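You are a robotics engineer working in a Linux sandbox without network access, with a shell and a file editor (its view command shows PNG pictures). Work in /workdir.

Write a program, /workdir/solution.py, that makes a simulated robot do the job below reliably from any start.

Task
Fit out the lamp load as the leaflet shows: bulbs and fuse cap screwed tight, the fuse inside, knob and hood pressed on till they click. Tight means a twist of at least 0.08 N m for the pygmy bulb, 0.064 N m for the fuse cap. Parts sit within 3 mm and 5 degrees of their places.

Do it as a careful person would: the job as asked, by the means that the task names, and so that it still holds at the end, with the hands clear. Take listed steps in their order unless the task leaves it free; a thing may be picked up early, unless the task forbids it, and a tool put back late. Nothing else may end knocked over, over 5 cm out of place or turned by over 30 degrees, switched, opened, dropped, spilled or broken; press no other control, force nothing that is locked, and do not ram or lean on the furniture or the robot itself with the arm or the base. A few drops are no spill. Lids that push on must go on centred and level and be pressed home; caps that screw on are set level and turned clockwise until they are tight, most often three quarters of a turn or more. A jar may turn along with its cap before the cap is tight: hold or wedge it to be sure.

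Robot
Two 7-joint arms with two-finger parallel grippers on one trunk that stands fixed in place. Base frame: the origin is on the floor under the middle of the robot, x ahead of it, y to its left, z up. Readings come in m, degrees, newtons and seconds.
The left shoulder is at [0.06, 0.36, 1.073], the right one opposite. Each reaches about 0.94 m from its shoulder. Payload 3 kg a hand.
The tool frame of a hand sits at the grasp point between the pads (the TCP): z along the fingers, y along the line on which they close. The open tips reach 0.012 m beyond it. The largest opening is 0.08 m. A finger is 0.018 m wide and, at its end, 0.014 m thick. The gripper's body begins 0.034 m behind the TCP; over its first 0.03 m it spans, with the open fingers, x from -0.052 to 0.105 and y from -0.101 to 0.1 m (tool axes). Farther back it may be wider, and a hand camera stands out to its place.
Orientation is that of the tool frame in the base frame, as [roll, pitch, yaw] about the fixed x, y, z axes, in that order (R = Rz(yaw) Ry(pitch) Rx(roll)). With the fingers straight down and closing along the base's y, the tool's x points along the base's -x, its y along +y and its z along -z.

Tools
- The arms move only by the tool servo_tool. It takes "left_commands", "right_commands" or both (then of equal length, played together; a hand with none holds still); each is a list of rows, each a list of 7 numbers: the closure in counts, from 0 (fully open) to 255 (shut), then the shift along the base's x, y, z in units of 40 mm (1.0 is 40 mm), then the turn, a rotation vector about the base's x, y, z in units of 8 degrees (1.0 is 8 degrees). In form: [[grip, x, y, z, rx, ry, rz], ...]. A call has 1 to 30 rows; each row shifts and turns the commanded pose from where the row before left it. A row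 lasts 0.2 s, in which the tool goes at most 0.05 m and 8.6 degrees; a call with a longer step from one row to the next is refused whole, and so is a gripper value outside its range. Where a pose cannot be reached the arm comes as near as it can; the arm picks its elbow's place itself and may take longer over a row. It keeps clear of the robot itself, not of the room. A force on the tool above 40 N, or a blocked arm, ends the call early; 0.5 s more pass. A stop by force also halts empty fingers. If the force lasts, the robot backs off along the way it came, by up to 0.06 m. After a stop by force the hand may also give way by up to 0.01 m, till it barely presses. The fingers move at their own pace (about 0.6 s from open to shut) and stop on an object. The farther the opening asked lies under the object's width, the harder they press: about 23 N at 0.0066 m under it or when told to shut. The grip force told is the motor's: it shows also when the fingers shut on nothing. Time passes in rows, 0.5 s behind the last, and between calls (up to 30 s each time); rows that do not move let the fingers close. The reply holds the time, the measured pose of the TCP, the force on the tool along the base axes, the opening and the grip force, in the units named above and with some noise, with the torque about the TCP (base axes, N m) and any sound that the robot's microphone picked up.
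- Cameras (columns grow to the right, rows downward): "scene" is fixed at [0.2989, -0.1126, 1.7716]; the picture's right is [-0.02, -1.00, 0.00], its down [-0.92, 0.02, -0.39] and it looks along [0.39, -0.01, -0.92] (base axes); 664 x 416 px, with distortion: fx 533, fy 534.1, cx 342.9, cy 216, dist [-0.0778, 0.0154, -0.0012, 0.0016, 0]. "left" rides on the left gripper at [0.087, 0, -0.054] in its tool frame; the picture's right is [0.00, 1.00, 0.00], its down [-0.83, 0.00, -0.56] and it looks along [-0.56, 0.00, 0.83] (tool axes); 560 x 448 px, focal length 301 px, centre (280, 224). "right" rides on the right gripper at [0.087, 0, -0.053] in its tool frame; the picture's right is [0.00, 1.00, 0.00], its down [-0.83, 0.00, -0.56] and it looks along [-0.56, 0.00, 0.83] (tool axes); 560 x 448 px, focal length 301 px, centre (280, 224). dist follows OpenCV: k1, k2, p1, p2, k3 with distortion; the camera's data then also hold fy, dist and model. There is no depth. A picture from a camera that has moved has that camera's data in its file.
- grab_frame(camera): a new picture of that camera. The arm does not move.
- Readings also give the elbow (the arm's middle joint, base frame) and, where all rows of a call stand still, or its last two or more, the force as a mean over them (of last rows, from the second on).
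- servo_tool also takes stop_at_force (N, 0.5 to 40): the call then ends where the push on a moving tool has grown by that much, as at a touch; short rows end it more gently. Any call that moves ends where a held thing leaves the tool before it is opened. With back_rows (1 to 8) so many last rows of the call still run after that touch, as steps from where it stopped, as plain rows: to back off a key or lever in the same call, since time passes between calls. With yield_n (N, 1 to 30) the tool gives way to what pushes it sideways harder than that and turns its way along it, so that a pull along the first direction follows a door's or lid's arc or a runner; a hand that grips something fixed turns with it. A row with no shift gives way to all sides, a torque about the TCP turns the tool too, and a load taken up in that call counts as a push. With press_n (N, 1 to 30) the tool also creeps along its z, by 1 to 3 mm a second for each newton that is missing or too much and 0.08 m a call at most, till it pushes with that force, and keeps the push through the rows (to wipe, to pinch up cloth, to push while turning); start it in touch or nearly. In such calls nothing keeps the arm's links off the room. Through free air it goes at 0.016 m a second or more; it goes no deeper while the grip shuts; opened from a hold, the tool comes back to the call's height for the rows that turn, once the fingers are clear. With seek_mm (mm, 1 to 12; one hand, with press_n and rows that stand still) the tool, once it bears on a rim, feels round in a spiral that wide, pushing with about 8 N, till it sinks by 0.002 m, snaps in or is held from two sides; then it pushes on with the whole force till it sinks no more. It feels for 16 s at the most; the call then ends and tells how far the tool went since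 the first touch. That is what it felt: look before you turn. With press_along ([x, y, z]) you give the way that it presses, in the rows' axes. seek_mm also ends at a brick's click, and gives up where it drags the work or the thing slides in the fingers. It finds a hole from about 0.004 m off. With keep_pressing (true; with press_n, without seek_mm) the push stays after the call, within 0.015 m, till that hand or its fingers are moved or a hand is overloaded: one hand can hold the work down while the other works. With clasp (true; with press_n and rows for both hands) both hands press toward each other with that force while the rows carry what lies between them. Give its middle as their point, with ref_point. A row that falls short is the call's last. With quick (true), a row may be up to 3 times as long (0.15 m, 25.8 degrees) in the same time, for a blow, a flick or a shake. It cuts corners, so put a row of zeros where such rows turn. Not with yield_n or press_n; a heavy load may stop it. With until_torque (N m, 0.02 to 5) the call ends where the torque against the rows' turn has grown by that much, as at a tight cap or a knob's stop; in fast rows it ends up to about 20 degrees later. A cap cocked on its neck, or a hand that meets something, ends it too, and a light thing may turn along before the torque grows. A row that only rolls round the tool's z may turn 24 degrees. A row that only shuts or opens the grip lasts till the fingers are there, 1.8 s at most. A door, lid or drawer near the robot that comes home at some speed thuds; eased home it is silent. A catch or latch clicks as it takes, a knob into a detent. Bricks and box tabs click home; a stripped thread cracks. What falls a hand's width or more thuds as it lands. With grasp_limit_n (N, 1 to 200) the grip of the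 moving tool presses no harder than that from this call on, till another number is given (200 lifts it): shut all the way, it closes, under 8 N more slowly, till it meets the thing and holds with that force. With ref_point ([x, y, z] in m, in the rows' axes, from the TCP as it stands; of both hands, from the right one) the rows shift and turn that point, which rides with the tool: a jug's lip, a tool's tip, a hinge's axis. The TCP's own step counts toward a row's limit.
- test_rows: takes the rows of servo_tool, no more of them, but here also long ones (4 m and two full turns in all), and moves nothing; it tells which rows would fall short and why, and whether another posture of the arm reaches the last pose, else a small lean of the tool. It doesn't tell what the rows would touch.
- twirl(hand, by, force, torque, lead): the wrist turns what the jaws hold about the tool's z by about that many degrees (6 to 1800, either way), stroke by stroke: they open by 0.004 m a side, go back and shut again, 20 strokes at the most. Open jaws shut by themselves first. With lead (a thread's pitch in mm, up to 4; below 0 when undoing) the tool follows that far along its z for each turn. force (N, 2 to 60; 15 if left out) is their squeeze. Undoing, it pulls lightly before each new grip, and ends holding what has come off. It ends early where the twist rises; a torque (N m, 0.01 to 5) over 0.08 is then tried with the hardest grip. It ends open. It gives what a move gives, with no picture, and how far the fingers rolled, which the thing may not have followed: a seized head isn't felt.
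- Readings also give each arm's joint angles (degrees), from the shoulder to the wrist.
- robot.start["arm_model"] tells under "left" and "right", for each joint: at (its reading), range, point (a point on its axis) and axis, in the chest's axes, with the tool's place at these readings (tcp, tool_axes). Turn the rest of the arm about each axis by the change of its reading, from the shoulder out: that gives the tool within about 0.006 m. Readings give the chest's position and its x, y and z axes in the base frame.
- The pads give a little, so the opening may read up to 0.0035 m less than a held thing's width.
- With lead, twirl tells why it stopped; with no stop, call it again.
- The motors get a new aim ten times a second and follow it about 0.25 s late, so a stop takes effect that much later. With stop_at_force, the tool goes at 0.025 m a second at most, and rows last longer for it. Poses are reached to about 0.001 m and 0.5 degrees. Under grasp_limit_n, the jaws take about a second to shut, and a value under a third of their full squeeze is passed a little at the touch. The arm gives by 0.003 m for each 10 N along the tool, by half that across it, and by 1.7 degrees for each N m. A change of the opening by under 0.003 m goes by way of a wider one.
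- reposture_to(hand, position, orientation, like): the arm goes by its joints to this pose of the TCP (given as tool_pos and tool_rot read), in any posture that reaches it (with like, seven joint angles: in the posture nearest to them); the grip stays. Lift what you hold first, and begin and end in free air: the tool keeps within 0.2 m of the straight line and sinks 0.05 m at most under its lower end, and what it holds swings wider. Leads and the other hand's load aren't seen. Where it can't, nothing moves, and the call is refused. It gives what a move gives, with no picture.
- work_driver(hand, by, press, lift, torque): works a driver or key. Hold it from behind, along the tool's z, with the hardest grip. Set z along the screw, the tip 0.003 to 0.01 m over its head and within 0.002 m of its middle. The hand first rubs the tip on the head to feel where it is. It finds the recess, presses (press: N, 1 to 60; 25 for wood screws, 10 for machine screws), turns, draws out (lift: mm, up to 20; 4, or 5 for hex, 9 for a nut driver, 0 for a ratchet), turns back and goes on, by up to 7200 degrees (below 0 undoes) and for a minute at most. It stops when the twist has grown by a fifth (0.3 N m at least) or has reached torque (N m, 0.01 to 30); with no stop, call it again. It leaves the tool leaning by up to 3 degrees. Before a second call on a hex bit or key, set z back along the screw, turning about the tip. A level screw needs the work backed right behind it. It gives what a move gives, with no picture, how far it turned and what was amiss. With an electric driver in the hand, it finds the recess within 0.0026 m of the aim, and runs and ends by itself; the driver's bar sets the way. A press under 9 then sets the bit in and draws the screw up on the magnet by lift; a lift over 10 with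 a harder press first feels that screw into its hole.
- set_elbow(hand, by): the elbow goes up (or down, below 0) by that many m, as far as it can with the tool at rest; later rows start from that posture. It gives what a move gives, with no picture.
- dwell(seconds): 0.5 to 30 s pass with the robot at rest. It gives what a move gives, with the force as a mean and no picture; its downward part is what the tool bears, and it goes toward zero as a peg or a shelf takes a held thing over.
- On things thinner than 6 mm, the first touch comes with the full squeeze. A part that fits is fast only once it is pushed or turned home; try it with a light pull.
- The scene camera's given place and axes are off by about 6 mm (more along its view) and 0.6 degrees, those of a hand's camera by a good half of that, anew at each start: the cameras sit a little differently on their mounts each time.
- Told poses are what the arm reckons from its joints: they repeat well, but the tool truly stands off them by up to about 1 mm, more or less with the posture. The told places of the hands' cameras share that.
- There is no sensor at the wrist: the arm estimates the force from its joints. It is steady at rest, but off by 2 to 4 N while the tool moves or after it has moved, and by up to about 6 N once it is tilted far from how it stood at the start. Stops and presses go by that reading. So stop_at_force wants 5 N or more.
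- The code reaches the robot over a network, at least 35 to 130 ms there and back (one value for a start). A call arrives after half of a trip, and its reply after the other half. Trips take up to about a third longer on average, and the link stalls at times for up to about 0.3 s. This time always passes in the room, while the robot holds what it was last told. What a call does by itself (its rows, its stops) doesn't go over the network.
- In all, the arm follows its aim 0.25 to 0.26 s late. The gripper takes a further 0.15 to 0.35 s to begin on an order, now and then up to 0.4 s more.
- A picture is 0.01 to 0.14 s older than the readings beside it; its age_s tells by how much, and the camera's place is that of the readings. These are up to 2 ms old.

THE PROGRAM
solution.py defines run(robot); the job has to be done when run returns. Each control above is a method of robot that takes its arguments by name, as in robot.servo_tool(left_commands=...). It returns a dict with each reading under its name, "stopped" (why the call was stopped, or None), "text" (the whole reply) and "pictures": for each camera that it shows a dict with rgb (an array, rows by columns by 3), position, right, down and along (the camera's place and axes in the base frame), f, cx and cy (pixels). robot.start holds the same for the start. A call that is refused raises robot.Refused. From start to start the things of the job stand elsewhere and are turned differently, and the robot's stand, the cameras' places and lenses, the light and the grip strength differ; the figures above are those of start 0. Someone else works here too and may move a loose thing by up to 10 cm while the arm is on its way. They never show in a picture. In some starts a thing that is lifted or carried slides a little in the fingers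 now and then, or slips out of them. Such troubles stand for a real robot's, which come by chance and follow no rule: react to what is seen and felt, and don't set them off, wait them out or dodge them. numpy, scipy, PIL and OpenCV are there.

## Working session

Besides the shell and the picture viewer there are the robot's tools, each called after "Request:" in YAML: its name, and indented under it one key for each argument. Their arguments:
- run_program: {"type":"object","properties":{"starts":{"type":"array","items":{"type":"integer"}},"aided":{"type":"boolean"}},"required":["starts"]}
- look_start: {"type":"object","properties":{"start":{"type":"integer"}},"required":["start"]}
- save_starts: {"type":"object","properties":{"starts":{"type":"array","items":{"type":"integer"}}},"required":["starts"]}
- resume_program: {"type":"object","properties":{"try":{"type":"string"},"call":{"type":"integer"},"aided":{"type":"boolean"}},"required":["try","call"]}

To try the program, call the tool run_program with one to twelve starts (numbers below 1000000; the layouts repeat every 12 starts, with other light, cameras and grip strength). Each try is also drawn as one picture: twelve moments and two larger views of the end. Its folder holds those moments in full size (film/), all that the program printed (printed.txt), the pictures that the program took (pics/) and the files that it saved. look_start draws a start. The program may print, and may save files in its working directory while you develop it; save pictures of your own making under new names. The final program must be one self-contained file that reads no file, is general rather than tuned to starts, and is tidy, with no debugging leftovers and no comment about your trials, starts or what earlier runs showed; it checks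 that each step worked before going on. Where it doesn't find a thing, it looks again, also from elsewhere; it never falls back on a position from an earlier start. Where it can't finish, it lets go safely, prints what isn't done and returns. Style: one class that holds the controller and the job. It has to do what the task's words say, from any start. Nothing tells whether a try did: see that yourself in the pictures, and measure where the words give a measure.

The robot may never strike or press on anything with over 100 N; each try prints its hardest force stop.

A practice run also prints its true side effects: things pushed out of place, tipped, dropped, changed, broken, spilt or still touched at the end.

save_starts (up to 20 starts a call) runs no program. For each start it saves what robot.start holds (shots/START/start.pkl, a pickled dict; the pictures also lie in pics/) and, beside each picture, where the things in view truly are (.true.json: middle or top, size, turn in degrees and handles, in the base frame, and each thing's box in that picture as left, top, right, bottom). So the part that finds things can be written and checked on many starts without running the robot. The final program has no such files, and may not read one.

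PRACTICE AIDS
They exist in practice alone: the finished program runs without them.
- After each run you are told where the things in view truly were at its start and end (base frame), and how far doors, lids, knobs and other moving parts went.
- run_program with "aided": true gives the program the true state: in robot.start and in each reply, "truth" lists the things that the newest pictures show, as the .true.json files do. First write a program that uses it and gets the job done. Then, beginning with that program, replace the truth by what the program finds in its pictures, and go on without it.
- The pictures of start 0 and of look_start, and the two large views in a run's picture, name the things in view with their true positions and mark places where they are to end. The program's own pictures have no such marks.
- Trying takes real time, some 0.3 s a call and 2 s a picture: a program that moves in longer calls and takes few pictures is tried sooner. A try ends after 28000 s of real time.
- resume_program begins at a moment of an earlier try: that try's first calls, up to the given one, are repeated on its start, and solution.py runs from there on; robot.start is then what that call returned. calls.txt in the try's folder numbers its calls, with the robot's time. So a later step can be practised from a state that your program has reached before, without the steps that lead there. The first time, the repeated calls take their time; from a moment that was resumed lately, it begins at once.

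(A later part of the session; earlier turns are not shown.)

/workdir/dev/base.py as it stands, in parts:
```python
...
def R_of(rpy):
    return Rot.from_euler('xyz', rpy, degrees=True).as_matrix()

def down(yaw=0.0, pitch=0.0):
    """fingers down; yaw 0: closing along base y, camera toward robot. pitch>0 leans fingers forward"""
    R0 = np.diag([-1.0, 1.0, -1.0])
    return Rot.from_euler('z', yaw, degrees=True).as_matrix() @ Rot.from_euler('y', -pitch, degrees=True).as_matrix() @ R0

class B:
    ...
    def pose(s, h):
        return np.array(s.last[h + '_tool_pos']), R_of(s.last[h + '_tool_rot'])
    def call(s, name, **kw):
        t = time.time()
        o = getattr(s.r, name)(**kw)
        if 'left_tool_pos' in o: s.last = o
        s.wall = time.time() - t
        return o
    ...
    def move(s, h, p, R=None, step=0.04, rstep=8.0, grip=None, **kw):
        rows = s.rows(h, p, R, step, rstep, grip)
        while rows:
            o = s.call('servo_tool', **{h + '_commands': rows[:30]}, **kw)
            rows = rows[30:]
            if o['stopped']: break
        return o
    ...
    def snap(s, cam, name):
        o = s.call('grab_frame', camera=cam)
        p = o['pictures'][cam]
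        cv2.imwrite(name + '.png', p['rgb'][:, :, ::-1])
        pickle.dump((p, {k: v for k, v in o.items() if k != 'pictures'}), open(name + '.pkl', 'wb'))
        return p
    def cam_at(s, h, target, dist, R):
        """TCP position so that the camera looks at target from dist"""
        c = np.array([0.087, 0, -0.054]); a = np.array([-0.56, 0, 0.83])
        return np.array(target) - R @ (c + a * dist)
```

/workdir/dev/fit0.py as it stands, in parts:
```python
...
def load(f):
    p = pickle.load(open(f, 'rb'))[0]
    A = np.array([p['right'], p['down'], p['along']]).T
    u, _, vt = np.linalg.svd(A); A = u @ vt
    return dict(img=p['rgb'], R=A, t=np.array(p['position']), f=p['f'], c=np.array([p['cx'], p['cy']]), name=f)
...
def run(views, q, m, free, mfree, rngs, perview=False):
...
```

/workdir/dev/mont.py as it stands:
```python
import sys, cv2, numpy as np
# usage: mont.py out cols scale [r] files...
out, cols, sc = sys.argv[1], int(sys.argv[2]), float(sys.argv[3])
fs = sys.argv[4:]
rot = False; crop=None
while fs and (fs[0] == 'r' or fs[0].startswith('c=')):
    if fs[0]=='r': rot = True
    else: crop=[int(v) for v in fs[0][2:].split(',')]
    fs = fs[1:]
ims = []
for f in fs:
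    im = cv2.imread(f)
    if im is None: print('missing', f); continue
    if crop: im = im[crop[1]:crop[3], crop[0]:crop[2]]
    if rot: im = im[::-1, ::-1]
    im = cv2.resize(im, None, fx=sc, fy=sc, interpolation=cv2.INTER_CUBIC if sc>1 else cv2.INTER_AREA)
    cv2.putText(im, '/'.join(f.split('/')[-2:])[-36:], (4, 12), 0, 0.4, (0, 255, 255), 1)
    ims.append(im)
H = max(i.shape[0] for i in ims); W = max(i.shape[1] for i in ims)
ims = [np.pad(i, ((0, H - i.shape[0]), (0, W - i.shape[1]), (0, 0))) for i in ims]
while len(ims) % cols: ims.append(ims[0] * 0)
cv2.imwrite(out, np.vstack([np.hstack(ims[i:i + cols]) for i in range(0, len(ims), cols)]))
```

View /tmp/a.png

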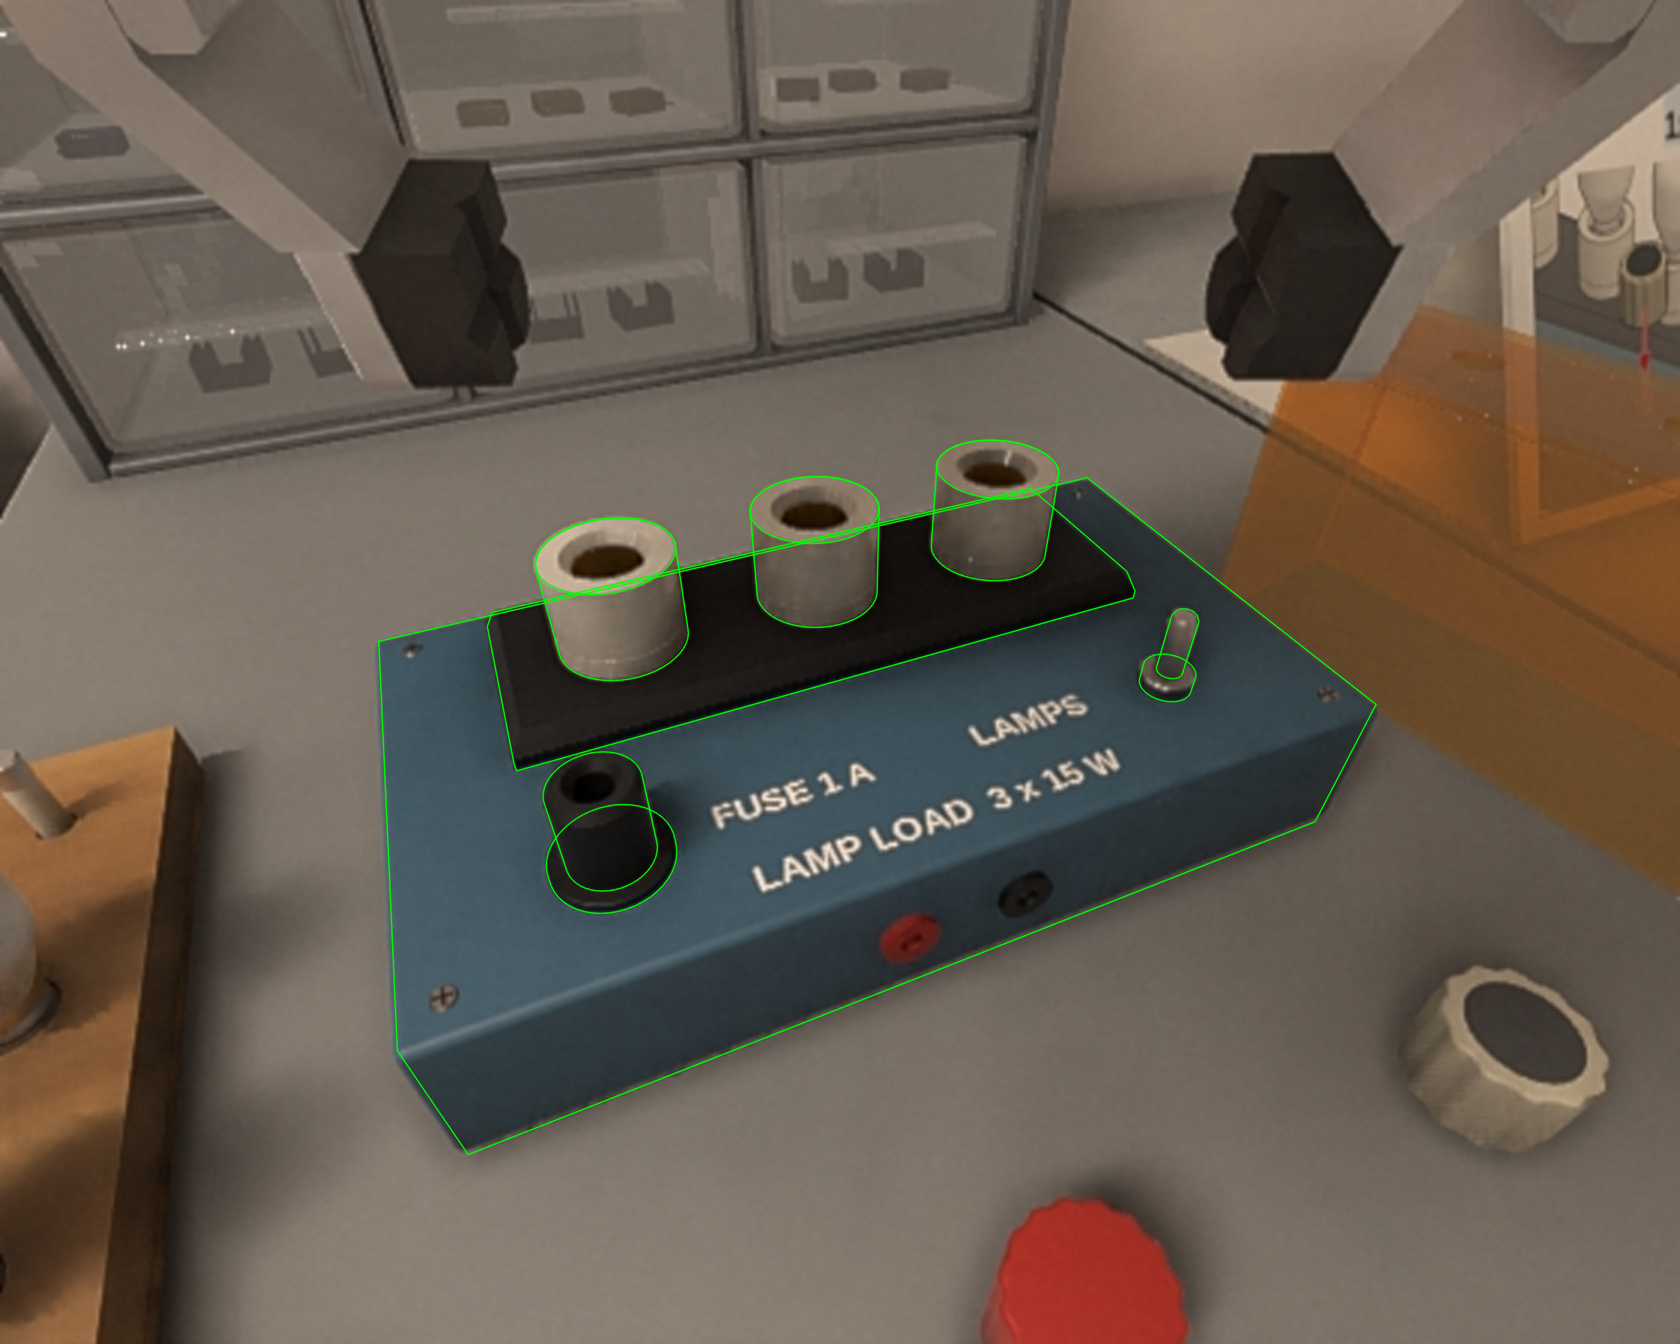

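```bash
cd /workdir/dev; cat > /tmp/t.py <<'EOF'
import sys; sys.path.insert(0,'/workdir/dev')
from fit0 import *
views = [load('/workdir/runs/004_start0/v%02d.pkl' % i) for i in list(range(13)) + [16, 17]]
q, m = pickle.load(open('/tmp/fit0.pkl','rb'))
free = [k for k in q if k not in ('fi', 'si', 'sz')]
q, m, dv = run(views, q, m, free, list(range(6)), [2], True)
print(np.c_[dv[:,:3]*1e3, np.degrees(dv[:,3:])].round(2))
q, m, dv = run(views, q, m, free, list(range(8)), [2,2], True)
print(np.c_[dv[:,:3]*1e3, np.degrees(dv[:,3:])].round(2))
EOF
time python3 /tmp/t.py | sed 's/np.float64//g'
```

```text
2 med 0.153 mount [ 3.77 -2.1  -1.51] [-0.03 -0.13  0.67] [0. 0.]
{'top': (36.83), 'hx': (51.29), 'hy': (94.13), 'px0': (-1.4), 'px1': (44.2), 'py': (70.8), 'ph': (6.95), 'sx': (21.78), 'sp': (44.13), 'sr': (13.59), 'sz': 65.0, 'si': 9.0, 'fx': (-29.37), 'fy': (57.87), 'fr': (7.83), 'fz': (55.36), 'ffr': (10.95), 'ffz': (1.62), 'fi': 3.5, 'kx': (-29.57), 'ky': (-58.47), 'kr': (2.66), 'kz': (55.21), 'kbr': (5.27), 'kbz': (3.91), 'cx': (795.59), 'cy': (60.5), 'cz': (739.92), 'yaw': (0.29), 'py0': (-0.13), 'sy': (-0.3)}
0 0.14; 1 0.21; 2 0.15; 3 0.13; 4 0.17; 5 0.16; 6 0.29; 7 0.15; 8 0.14; 9 0.16; 10 0.09; 11 0.11; 12 0.14; 13 0.57; 14 0.11; 
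[[ 0.    0.42 -0.06 -0.02  0.    0.  ]
 [ 0.1  -0.35  0.06  0.01 -0.   -0.  ]
 [ 0.1   0.18 -0.06 -0.01  0.   -0.  ]
 [-0.28 -0.04 -0.32 -0.   -0.01 -0.01]
 [-0.09  0.04 -0.24  0.   -0.    0.  ]
 [-0.04  0.07 -0.31 -0.   -0.   -0.  ]
 [ 0.08 -0.39  0.53  0.01  0.   -0.  ]
 [ 0.31 -0.1  -0.01  0.   -0.   -0.01]
 [ 0.08 -0.09 -0.14  0.    0.    0.  ]
 [-0.16  0.02  0.15 -0.   -0.   -0.  ]
 [-0.3   0.11 -0.11 -0.   -0.    0.  ]
 [ 0.22  0.07  0.01  0.   -0.01 -0.01]
 [-0.47  0.1  -0.23 -0.   -0.01  0.  ]
 [ 0.28 -0.06  0.41 -0.   -0.01  0.02]
 [ 0.16 -0.13  0.16  0.    0.   -0.  ]]
2 med 0.14 mount [ 4.02 -2.17 -2.16] [-0.08 -0.18  0.65] [-0.0009 -0.0002]
2 med 0.13 mount [ 4.81 -7.01 -4.38] [-0.11 -0.22  0.67] [-0.0033 -0.0016]
{'top': (35.27), 'hx': (54.45), 'hy': (99.03), 'px0': (-0.87), 'px1': (46.77), 'py': (73.94), 'ph': (7.48), 'sx': (23.31), 'sp': (46.33), 'sr': (14.26), 'sz': 65.0, 'si': 9.0, 'fx': (-30.27), 'fy': (60.87), 'fr': (8.24), 'fz': (54.74), 'ffr': (11.44), 'ffz': (1.96), 'fi': 3.5, 'kx': (-30.49), 'ky': (-61.27), 'kr': (2.91), 'kz': (54.5), 'kbr': (5.54), 'kbz': (4.17), 'cx': (795.45), 'cy': (61.41), 'cz': (733.97), 'yaw': (-0.06), 'py0': (0.15), 'sy': (-0.19)}
0 0.13; 1 0.16; 2 0.11; 3 0.11; 4 0.16; 5 0.14; 6 0.22; 7 0.14; 8 0.14; 9 0.15; 10 0.09; 11 0.12; 12 0.14; 13 0.09; 14 0.08; 
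[[-0.14  1.29 -2.91  0.01  0.17  0.01]
 [ 1.39 -0.52 -2.68 -0.02 -0.2  -0.01]
 [ 0.1   0.82 -1.75 -0.15  0.01 -0.04]
 [ 0.29 -1.   -1.51 -0.   -0.01  0.01]
 [ 0.04 -1.15 -1.99  0.06 -0.01  0.01]
 [ 0.13 -0.41 -0.99 -0.01 -0.01 -0.01]
 [-0.01 -1.38 -0.29 -0.19 -0.1  -0.07]
 [ 3.66 -0.13  1.58  0.01  0.02  0.  ]
 [ 0.6  -2.38  0.07  0.03  0.01  0.11]
 [-2.66 -0.06  1.49 -0.    0.01  0.01]
 [-3.08  0.18  1.31 -0.02  0.    0.05]
 [ 1.18  0.74  1.2   0.03 -0.04  0.  ]
 [-0.07  0.13 -0.01 -0.    0.01 -0.01]
 [-5.25  0.49  0.76  0.01 -0.1   0.08]
 [-5.63  4.76 -0.25 -0.   -0.   -0.02]]
real	0m9.126s
user	0m11.290s
sys	0m0.152s
```

```bash
cd /workdir; cat >> dev/base.py <<'EOF'
    def settle(s, h, p, R=None, n=2, **kw):
        s.move(h, p, R, **kw)
        for _ in range(n):
            s.call('dwell', seconds=0.5)
            p0, R0 = s.pose(h)
            if np.linalg.norm(p0 - p) < 0.0003: break
            s.move(h, p, R)
    def setgrip(s, h, w, **kw):
        s.grip[h] = int(round(255 * (1 - w / 0.08)))
        return s.call('servo_tool', **{h + '_commands': [[s.grip[h], 0, 0, 0, 0, 0, 0]]}, **kw)
    def s(s, tag='', h='left'):
        o = s.last
        extra = [l for l in o['text'].split('\n') if not l.startswith(('left', 'right', 'chest', 't:'))]
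        R = R_of(o[h + '_tool_rot'])
        print('%-8s t%6.1f' % (tag, o['t']), np.round(np.array(o[h + '_tool_pos']) * 1e3, 1), o[h + '_tool_rot'], 'F', o[h + '_contact_force'], 'M', o[h + '_moment'], 'w', o[h + '_grip_width'], o[h + '_grasp_force'], 'j4', o[h + '_joint angles'][3], extra)
EOF
cat dev/base.py > solution.py; cat >> solution.py <<'EOF'

def run(robot):
    b = B(robot); h = 'left'
    R = down(0, 20)
    P = np.array([0.696, 0.217, 0.788]) + [0.0003, 0.0003, 0]
    b.setgrip(h, 0.045)
    b.move(h, P + [0, 0, 0.06], R); b.s('above')
    b.call('dwell', seconds=0.5); b.s('dwell')
    b.call('dwell', seconds=1); b.s('dwell')
    b.call('servo_tool', left_commands=[[b.grip[h],0,0,0,0,0,0]]); b.s('zero')
    for i in range(3):
        b.call('servo_tool', left_commands=[[b.grip[h],0.0005/0.04,0,0,0,0,0]]); b.s('+.5')
    for i in range(3):
        b.call('servo_tool', left_commands=[[b.grip[h],0,-0.0005/0.04,0,0,0,0]]); b.s('-.5y')
    b.settle(h, P + [0, 0, 0.04], R); b.s('settled'); b.snap(h, 'a0')
    b.settle(h, P, R, step=0.01); b.s('at'); b.snap(h, 'a1')
    b.setgrip(h, 0, grasp_limit_n=12); b.s('shut'); b.snap(h, 'a2')
    b.move(h, P + [0, 0, 0.1], R, step=0.01); b.s('lift'); b.snap(h, 'a3')
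    Q = np.array([0.62, 0.1, 0.95])
    b.settle(h, Q, R); b.s('show'); b.snap(h, 'a4')
    Rr = down(90, 55)
    b.settle('right', b.cam_at('right', Q + [0,0,-0.02], 0.17, Rr), Rr); b.s('r', 'right'); b.snap('right', 'r0')
    b.settle(h, Q, down(-90, 20)); b.s('show'); b.snap('right', 'r1')
    b.move('right', [0.5, -0.35, 1.05], down())
    R = down(-22, 20)
    S = np.array([0.7955 + 0.0218, 0.0603 - 0.044, 0.805])
    b.settle(h, S + [0, 0, 0.044 + 0.008], R); b.s('over'); b.snap(h, 'a5')
    b.move(h, S + [0, 0, 0.02], R, step=0.002, stop_at_force=6); b.s('down'); b.snap(h, 'a6')
    b.call('dwell', seconds=0.5); b.s('dwell')
    print(b.last['truth'][:4])
EOF
```

```text
(no output)
```

Request:
run_program:
  starts: [0]
  aided: true

```text
start 0: the program ran to its end; ended at 57 s after 55 calls; force stops 2, the hardest at 40 N; side effects: load bulb0 is still touched; picture: runs/005_start0/film.png
truly, at the start (base frame, m): slim fuse middle [0.837, 0.224, 0.76], turned -88.0 degrees; pygmy bulb middle [0.696, 0.217, 0.771], turned -88.0 degrees; pygmy bulb middle [0.743, 0.219, 0.771], turned -88.0 degrees; pygmy bulb middle [0.79, 0.221, 0.771], turned -88.0 degrees; fuse cap middle [0.681, 0.076, 0.753], turned -95.0 degrees; cream knob middle [0.687, -0.016, 0.749], turned -91.0 degrees; amber hood middle [0.751, -0.106, 0.78], turned 11.0 degrees; soldering iron middle [0.66, 0.5, 0.802], turned 0.0 degrees; iron cord middle [0.658, 0.429, 0.767]; iron rest middle [0.671, 0.5, 0.789], turned -90.0 degrees; bulb rack middle [0.766, 0.22, 0.748], turned -88.0 degrees
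truly, at the end (base frame, m): slim fuse middle [0.837, 0.224, 0.76], turned -88.0 degrees; pygmy bulb middle [0.817, 0.016, 0.823], turned -110.0 degrees; pygmy bulb middle [0.743, 0.219, 0.771], turned -88.0 degrees; pygmy bulb middle [0.79, 0.221, 0.771], turned -88.0 degrees; fuse cap middle [0.681, 0.076, 0.753], turned -95.0 degrees; cream knob middle [0.687, -0.016, 0.749], turned -91.0 degrees; amber hood middle [0.751, -0.106, 0.78], turned 11.0 degrees; lamp load case middle [0.795, 0.06, 0.772], turned -90.0 degrees; top drawer unit drawer middle [0.833, 0.06, 0.623], slid to 0.0 (shut 0.0, open 0.485); bulb rack middle [0.766, 0.22, 0.748], turned -88.0 degrees; film capacitor middle [1.083, 0.028, 0.839], turned -71.0 degrees; film capacitor middle [1.083, -0.038, 0.839], turned -108.0 degrees; film capacitor middle [1.083, 0.09, 0.839], turned -99.0 degrees; film capacitor middle [1.083, 0.03, 0.923], turned -98.0 degrees; film capacitor middle [1.095, 0.059, 0.839], turned -85.0 degrees; film capacitor middle [1.084, -0.037, 0.923], turned -135.0 degrees
truly, parts that move: top drawer unit drawer slides from 0 (shut) to 485 (open) mm: 0 at the start, 0 to 0 on the way, 0 at the end; temperature dial turns from 0 (shut) to 240 (open) degrees: 0 at the start, 0 to 0 on the way, 0 at the end; soldering station switch slides from 0 (shut) to 10 (open) mm: 0 at the start, 0 to 0 on the way, 0 at the end
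.7 [697.7 217.5 848.1] [-180.0, 20.1, 179.8] F [0.9, 0.2, -0.7] M [-0.04, -0.02, -0.05] w 0.0449 0.1 j4 117.5 []
-.5y     t  10.4 [697.7 216.6 847.9] [-180.0, 20.1, 179.8] F [1.6, -0.5, -0.7] M [0.0, 0.06, -0.04] w 0.0449 0.1 j4 117.5 []
-.5y     t  11.3 [698.1 215.1 848.1] [-180.0, 20.1, 179.8] F [1.1, -0.1, -0.8] M [-0.04, 0.02, -0.06] w 0.0449 0.2 j4 117.4 []
settled  t  15.8 [697.  217.3 828. ] [179.9, 19.9, 179.9] F [0.5, 0.3, 0.6] M [-0.08, -0.04, 0.06] w 0.0449 0.1 j4 116.9 []
at       t  21.0 [696.6 217.7 788.5] [180.0, 19.9, 179.9] F [1.9, -0.9, -0.3] M [0.06, 0.14, 0.11] w 0.0449 0.0 j4 115.3 []
shut     t  22.8 [696.8 217.3 788.5] [180.0, 19.9, 179.9] F [2.1, -0.8, 0.0] M [0.04, 0.17, 0.09] w 0.0255 11.3 j4 115.2 []
lift     t  25.4 [695.  216.9 888.4] [180.0, 19.9, -179.6] F [0.5, 1.6, -1.6] M [-0.25, -0.02, -0.1] w 0.0255 10.7 j4 118.8 []
show     t  30.6 [620.2  99.4 949.9] [179.8, 20.0, 179.6] F [1.8, 1.2, -1.7] M [-0.16, 0.15, -0.12] w 0.0255 10.2 j4 124.4 []
r        t  37.4 [620.5  23.4 973. ] [179.5, 55.2, -90.2] F [-3.6, -12.3, 4.1] M [0.29, -0.13, 0.21] w 0.0799 0.1 j4 109.5 []
show     t  44.1 [619.9  99.8 950.3] [179.9, 20.3, 90.1] F [2.6, -0.3, 0.1] M [-0.06, 0.33, -0.04] w 0.0255 10.6 j4 117.5 ['stops so far: 2, the hardest at 40 N']
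over     t  53.4 [818.2  17.  856. ] [180.0, 19.9, 158.3] F [0.0, 0.4, 0.0] M [-0.08, -0.03, 0.01] w 0.0255 10.9 j4 64.6 ['stops so far: 2, the hardest at 40 N']
down     t  56.1 [817.3  16.1 840.7] [-179.9, 19.9, 157.8] F [1.2, 0.0, 3.3] M [-0.16, 0.15, 0.09] w 0.0255 10.5 j4 64.1 ['stops so far: 2, the hardest at 40 N', "stopped in row 10 (left hand): the force on the tool changed by as much as was asked; the commanded pose now lies on the row's line, as far along as the tool got"]
dwell    t  57.2 [817.3  16.1 840.7] [-179.9, 19.9, 157.8] F [0.7, 0.0, 3.3] M [-0.13, 0.14, 0.11] w 0.0255 11.1 j4 64.0 ['stops so far: 2, the hardest at 40 N']
[{'name': 'slim fuse', 'centre': [0.837, 0.224, 0.76], 'size': [0.006, 0.006, 0.032], 'yaw': -88.0, 'tilt': 0, 'foot_top_z': [0.744, 0.776]}, {'name': 'pygmy bulb', 'centre': [0.817, 0.016, 0.823], 'size': [0.026, 0.025, 0.054], 'yaw': -110.0, 'tilt': 0, 'foot_top_z': [0.796, 0.85]}, {'name': 'pygmy bulb', 'centre': [0.743, 0.219, 0.771], 'size': [0.026, 0.025, 0.054], 'yaw': -88.0, 'tilt': 0, 'foot_top_z': [0.744, 0.798]}, {'name': 'pygmy bulb', 'centre': [0.79, 0.221, 0.771], 'size': [0.026, 0.025, 0.054], 'yaw': -88.0, 'tilt': 0, 'foot_top_z': [0.744, 0.798]}]
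```

```bash
cd /workdir/runs/005_start0; head -12 printed.txt | cut -c1-220; cat calls.txt | tail -32 | tr '\n' ';'; python3 ../../dev/mont.py /tmp/a.png 3 1.1 r a[0-6].png r0.png r1.png
```

```text
above    t   3.3 [696.5 217.4 848.7] [179.9, 20.0, 179.9] F [1.0, 0.1, 1.1] M [-0.07, -0.05, -0.03] w 0.0449 0.0 j4 117.7 []
dwell    t   4.4 [696.  217.3 848.1] [-180.0, 20.1, 179.9] F [1.6, 0.8, -0.5] M [-0.11, 0.0, -0.03] w 0.0449 0.1 j4 118.0 []
dwell    t   5.9 [696.  217.3 848.1] [-180.0, 20.1, 179.9] F [1.7, 0.7, -0.9] M [-0.11, 0.01, -0.02] w 0.0449 0.0 j4 117.9 []
zero     t   6.7 [696.  217.3 848.1] [-180.0, 20.1, 179.9] F [1.4, 0.5, -1.3] M [-0.1, -0.02, -0.02] w 0.0449 0.0 j4 117.9 []
+.5      t   7.4 [697.  217.4 848. ] [-180.0, 20.1, 179.9] F [1.4, 1.5, -0.4] M [-0.17, 0.01, -0.08] w 0.0449 0.0 j4 117.7 []
+.5      t   8.2 [696.9 217.5 847.9] [-180.0, 20.1, 179.9] F [1.4, 1.7, -0.3] M [-0.18, 0.02, -0.11] w 0.0449 0.1 j4 117.7 []
+.5      t   8.9 [697.8 217.4 848.2] [-180.0, 20.1, 179.9] F [1.2, 0.9, -0.9] M [-0.12, -0.01, -0.06] w 0.0449 0.0 j4 117.5 []
-.5y     t   9.7 [697.7 217.5 848.1] [-180.0, 20.1, 179.8] F [0.9, 0.2, -0.7] M [-0.04, -0.02, -0.05] w 0.0449 0.1 j4 117.5 []
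-.5y     t  10.4 [697.7 216.6 847.9] [-180.0, 20.1, 179.8] F [1.6, -0.5, -0.7] M [0.0, 0.06, -0.04] w 0.0449 0.1 j4 117.5 []
-.5y     t  11.3 [698.1 215.1 848.1] [-180.0, 20.1, 179.8] F [1.1, -0.1, -0.8] M [-0.04, 0.02, -0.06] w 0.0449 0.2 j4 117.4 []
settled  t  15.8 [697.  217.3 828. ] [179.9, 19.9, 179.9] F [0.5, 0.3, 0.6] M [-0.08, -0.04, 0.06] w 0.0449 0.1 j4 116.9 []
at       t  21.0 [696.6 217.7 788.5] [180.0, 19.9, 179.9] F [1.9, -0.9, -0.3] M [0.06, 0.14, 0.11] w 0.0449 0.0 j4 115.3 []
24 22.8 s servo_tool;25 22.8 s grab_frame;26 25.4 s servo_tool;27 25.4 s grab_frame;28 27.0 s servo_tool;29 28.0 s dwell;30 28.8 s servo_tool;31 29.8 s dwell;32 30.6 s servo_tool;33 30.6 s grab_frame;34 33.8 s servo_tool;35 34.8 s dwell;36 35.6 s servo_tool;37 36.6 s dwell;38 37.4 s servo_tool;39 37.4 s grab_frame;40 38.4 s servo_tool;41 39.5 s dwell;42 41.0 s servo_tool;43 42.0 s dwell;44 44.1 s servo_tool;45 44.2 s grab_frame;46 47.4 s servo_tool;47 49.8 s servo_tool;48 50.9 s dwell;49 51.6 s servo_tool;50 52.6 s dwell;51 53.4 s servo_tool;52 53.4 s grab_frame;53 56.1 s servo_tool;54 56.1 s grab_frame;55 57.2 s dwell;
```

View /tmp/a.png

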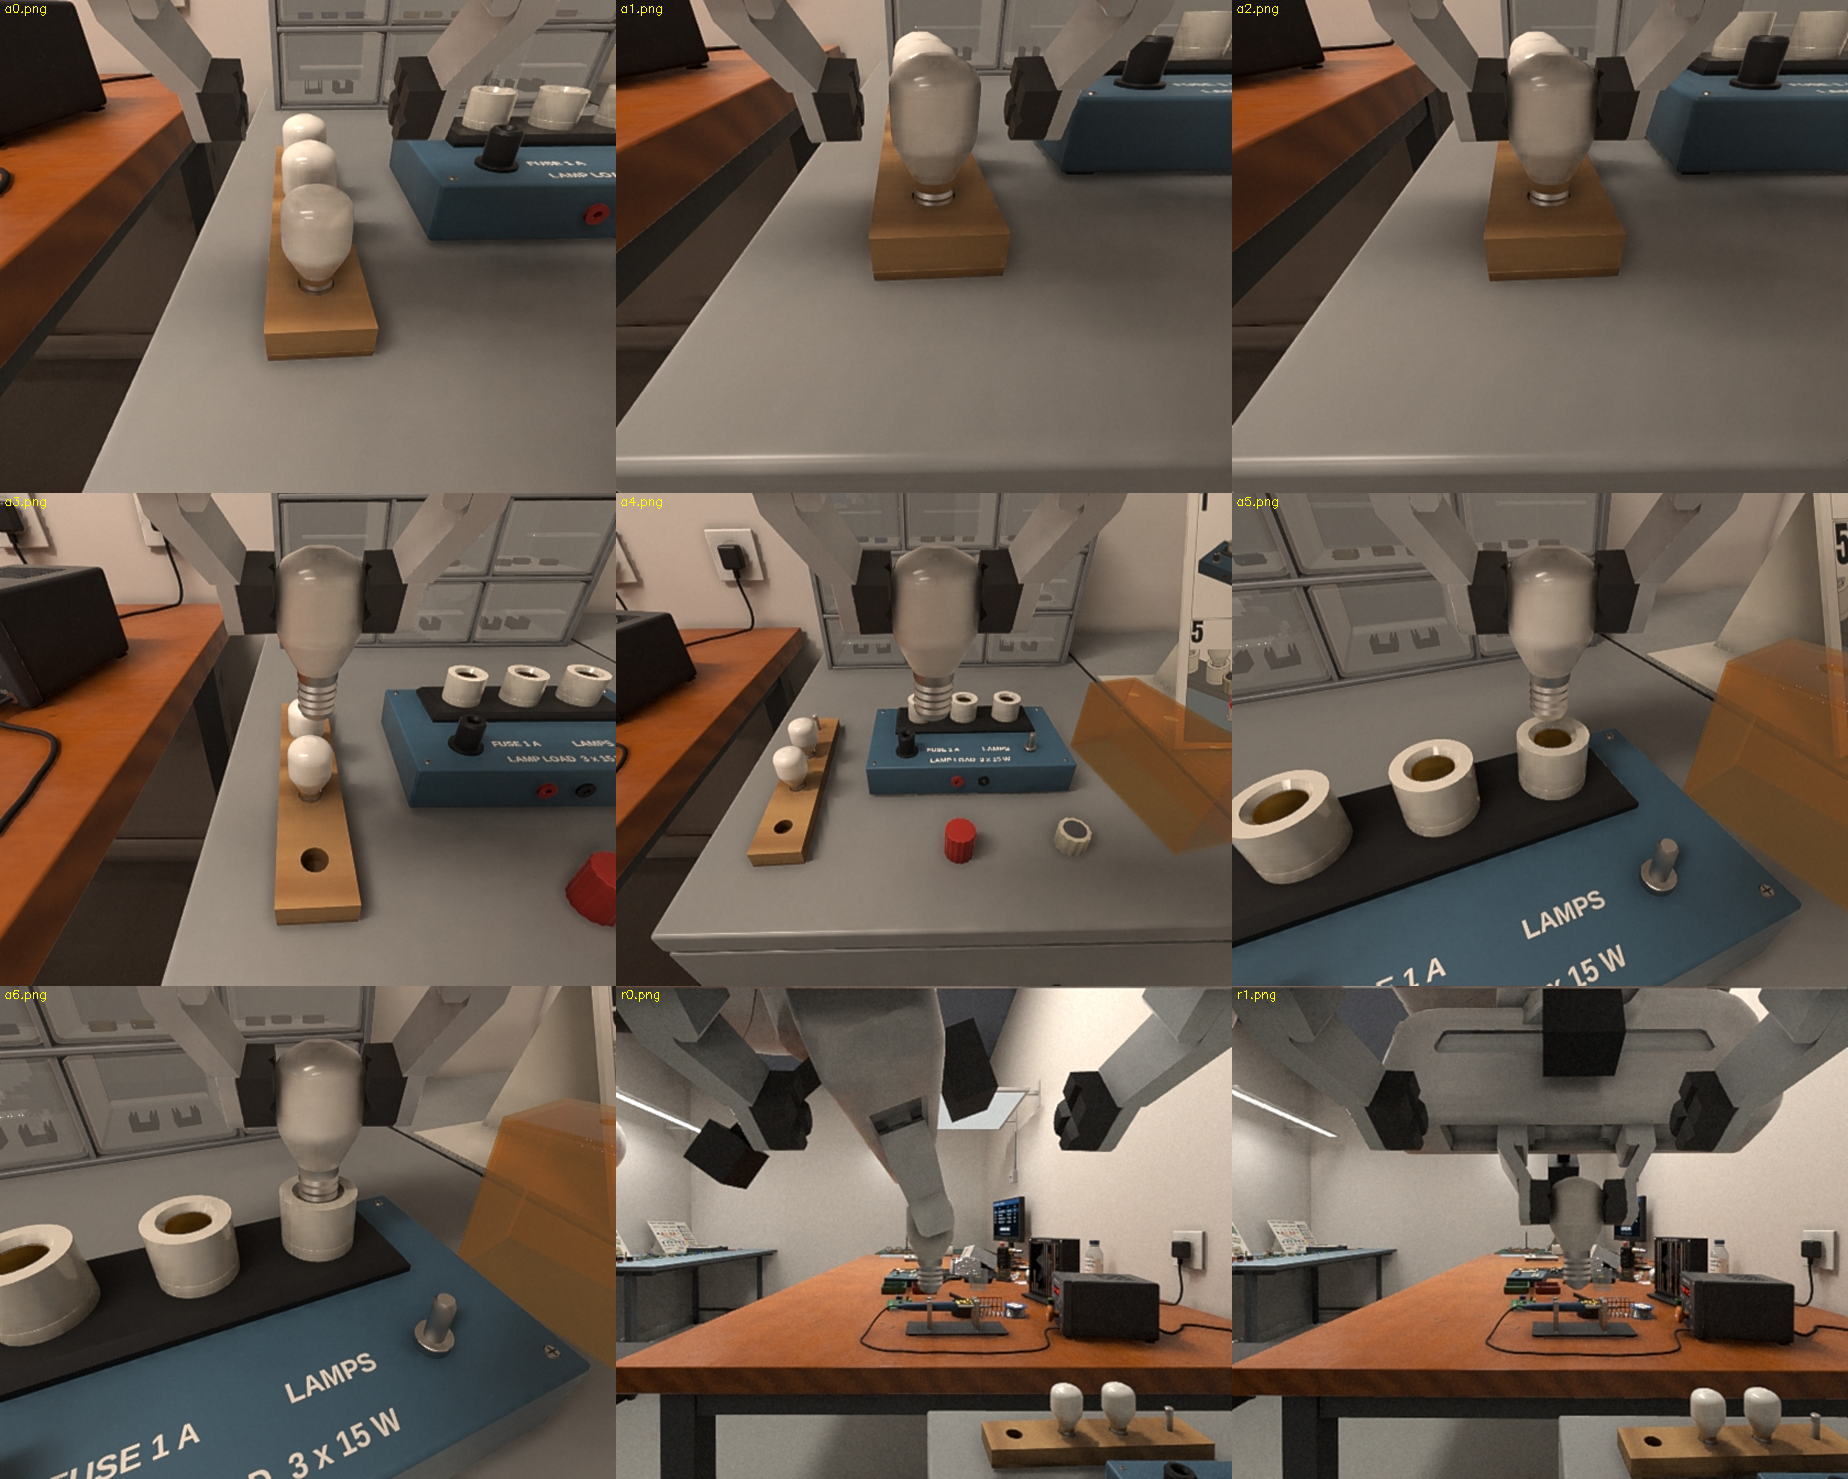

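```bash
cd /workdir; cat >> dev/base.py <<'EOF'
    def rel(s, d=(0,0,0), rz=0, n=1, h='left', **kw):
        rows = [[s.grip[h]] + list(np.array(d) / n / 0.04) + [0, 0, rz / n / 8]] * n
        return s.call('servo_tool', **{h + '_commands': rows}, **kw)
    def tr(s, name, near=None):
        o = s.r.grab_frame(camera='left')
        return [(t['centre'], t.get('yaw'), t.get('tilt'), t.get('foot_top_z')) for t in o['truth'] if t['name'] == name and (near is None or np.hypot(t['centre'][0]-near[0], t['centre'][1]-near[1]) < 0.02)]
EOF
cat dev/base.py > solution.py; cat >> solution.py <<'EOF'

def run(robot):
    b = B(robot); h = 'left'; b.grip[h] = 255; b.wall = 0
    S = [0.817, 0.016]
    for i in range(4):
        b.rel((0,0,-0.0001), -10, 2); b.s('turn')
    print(b.tr('pygmy bulb', S))
    for k in range(9):
        b.setgrip(h, 0.033); b.s('open')
        b.rel((0,0,0), 80, 10); b.s('back')
        b.setgrip(h, 0); b.s('shut')
        b.rel((0,0,-0.0003), -40, 8); b.s('turn')
        b.rel((0,0,-0.0003), -40, 8); b.s('turn')
        print(b.tr('pygmy bulb', S))
EOF
```

```text
(no output)
```

Request:
resume_program:
  try: "runs/005_start0"
  call: 55
  aided: true

```text
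start 0: the program ran to its end; ended at 150 s after 59 calls; force stops 2, the hardest at 40 N; side effects: load bulb0 is still touched; picture: runs/006_start0/film.png
truly, at the start (base frame, m): slim fuse middle [0.837, 0.224, 0.76], turned -88.0 degrees; pygmy bulb middle [0.696, 0.217, 0.771], turned -88.0 degrees; pygmy bulb middle [0.743, 0.219, 0.771], turned -88.0 degrees; pygmy bulb middle [0.79, 0.221, 0.771], turned -88.0 degrees; fuse cap middle [0.681, 0.076, 0.753], turned -95.0 degrees; cream knob middle [0.687, -0.016, 0.749], turned -91.0 degrees; amber hood middle [0.751, -0.106, 0.78], turned 11.0 degrees; soldering iron middle [0.66, 0.5, 0.802], turned 0.0 degrees; iron cord middle [0.658, 0.429, 0.767]; iron rest middle [0.671, 0.5, 0.789], turned -90.0 degrees; bulb rack middle [0.766, 0.22, 0.748], turned -88.0 degrees
truly, at the end (base frame, m): pygmy bulb middle [0.817, 0.016, 0.817], turned -149.0 degrees; pygmy bulb middle [0.743, 0.219, 0.771], turned -88.0 degrees; fuse cap middle [0.681, 0.076, 0.753], turned -95.0 degrees; cream knob middle [0.687, -0.016, 0.749], turned -91.0 degrees; amber hood middle [0.751, -0.106, 0.78], turned 11.0 degrees; lamp load case middle [0.795, 0.06, 0.772], turned -90.0 degrees; top drawer unit drawer middle [0.833, 0.06, 0.623], slid to 0.0 (shut 0.0, open 0.485); bulb rack middle [0.766, 0.22, 0.748], turned -88.0 degrees; film capacitor middle [1.083, 0.028, 0.839], turned -71.0 degrees; film capacitor middle [1.083, -0.038, 0.839], turned -108.0 degrees; film capacitor middle [1.083, 0.09, 0.839], turned -99.0 degrees; film capacitor middle [1.083, 0.03, 0.923], turned -98.0 degrees; film capacitor middle [1.095, 0.059, 0.839], turned -85.0 degrees; film capacitor middle [1.084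, -0.037, 0.923], turned -135.0 degrees; heat sink middle [1.092, 0.04, 0.759], turned -85.0 degrees; film capacitor middle [1.083, 0.092, 0.923], turned -126.0 degrees
truly, parts that move: top drawer unit drawer slides from 0 (shut) to 485 (open) mm: 0 at the start, 0 to 0 on the way, 0 at the end; temperature dial turns from 0 (shut) to 240 (open) degrees: 0 at the start, 0 to 0 on the way, 0 at the end; soldering station switch slides from 0 (shut) to 10 (open) mm: 0 at the start, 0 to 0 on the way, 0 at the end
.27, 0.05] w 0.033 0.1 j4 57.3 ['stops so far: 2, the hardest at 40 N']
back     t 123.4 [817.   17.6 840.5] [179.8, 20.1, -162.1] F [0.0, 0.6, -0.4] M [-0.02, -0.04, 0.08] w 0.033 0.1 j4 55.2 ['stops so far: 2, the hardest at 40 N']
shut     t 124.9 [817.   16.8 840.4] [179.8, 20.1, -162.2] F [0.7, 0.9, -0.7] M [-0.13, 0.03, 0.1] w 0.0252 10.1 j4 55.0 ['stops so far: 2, the hardest at 40 N']
turn     t 127.0 [816.9  16.4 839.7] [179.8, 20.3, 157.7] F [0.6, -0.5, 0.5] M [-0.15, 0.17, 0.01] w 0.0252 10.9 j4 64.6 ['stops so far: 2, the hardest at 40 N']
turn     t 129.2 [816.8  16.3 839.5] [179.9, 20.1, 117.7] F [2.4, -0.8, -1.5] M [-0.32, 0.21, -0.07] w 0.0252 10.4 j4 57.3 ['stops so far: 2, the hardest at 40 N']
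[([0.817, 0.016, 0.818], 10.0, 0, [0.791, 0.845])]
open     t 130.7 [817.2  17.3 839.7] [179.9, 20.1, 117.7] F [1.5, 1.3, -1.6] M [-0.23, 0.14, -0.02] w 0.033 0.0 j4 57.5 ['stops so far: 2, the hardest at 40 N']
back     t 133.2 [817.   16.9 839.5] [-179.9, 20.0, -162.0] F [0.8, -1.1, 0.0] M [0.06, 0.06, 0.08] w 0.033 0.1 j4 55.5 ['stops so far: 2, the hardest at 40 N']
shut     t 134.8 [816.9  16.4 839.7] [180.0, 20.0, -162.1] F [-0.6, -1.2, -0.2] M [0.05, -0.1, 0.09] w 0.0252 11.1 j4 55.3 ['stops so far: 2, the hardest at 40 N']
turn     t 136.9 [816.9  16.4 839.4] [180.0, 20.1, 157.8] F [0.5, 0.4, -0.7] M [-0.21, 0.03, -0.02] w 0.0252 11.2 j4 64.5 ['stops so far: 2, the hardest at 40 N']
turn     t 139.8 [817.   16.4 839.2] [-180.0, 20.0, 117.9] F [1.4, 0.5, 0.0] M [-0.22, 0.24, -0.06] w 0.0252 10.9 j4 57.4 ['stops so far: 2, the hardest at 40 N']
[([0.817, 0.016, 0.818], -69.0, 0, [0.791, 0.845])]
open     t 141.8 [817.   16.4 839.8] [-180.0, 20.0, 117.9] F [0.7, -0.4, 0.8] M [-0.04, 0.21, 0.04] w 0.033 0.0 j4 57.3 ['stops so far: 2, the hardest at 40 N']
back     t 144.3 [816.9  17.  840.2] [179.8, 20.0, -162.2] F [0.1, -0.4, -0.7] M [0.0, 0.03, 0.07] w 0.033 0.1 j4 55.3 ['stops so far: 2, the hardest at 40 N']
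shut     t 145.7 [816.6  16.5 840.1] [179.7, 20.0, -162.3] F [-0.5, 0.1, -1.0] M [-0.08, -0.02, 0.03] w 0.0252 10.4 j4 55.1 ['stops so far: 2, the hardest at 40 N']
turn     t 147.8 [816.6  16.6 839.8] [179.8, 20.3, 157.5] F [1.8, 0.6, 1.6] M [-0.12, 0.29, 0.07] w 0.0252 10.7 j4 64.8 ['stops so far: 2, the hardest at 40 N']
turn     t 150.0 [816.8  16.7 839.6] [180.0, 20.0, 117.6] F [-0.1, -0.4, 0.1] M [-0.14, 0.13, -0.07] w 0.0252 10.6 j4 57.2 ['stops so far: 2, the hardest at 40 N']
[([0.817, 0.016, 0.817], -149.0, 0, [0.79, 0.844])]
```

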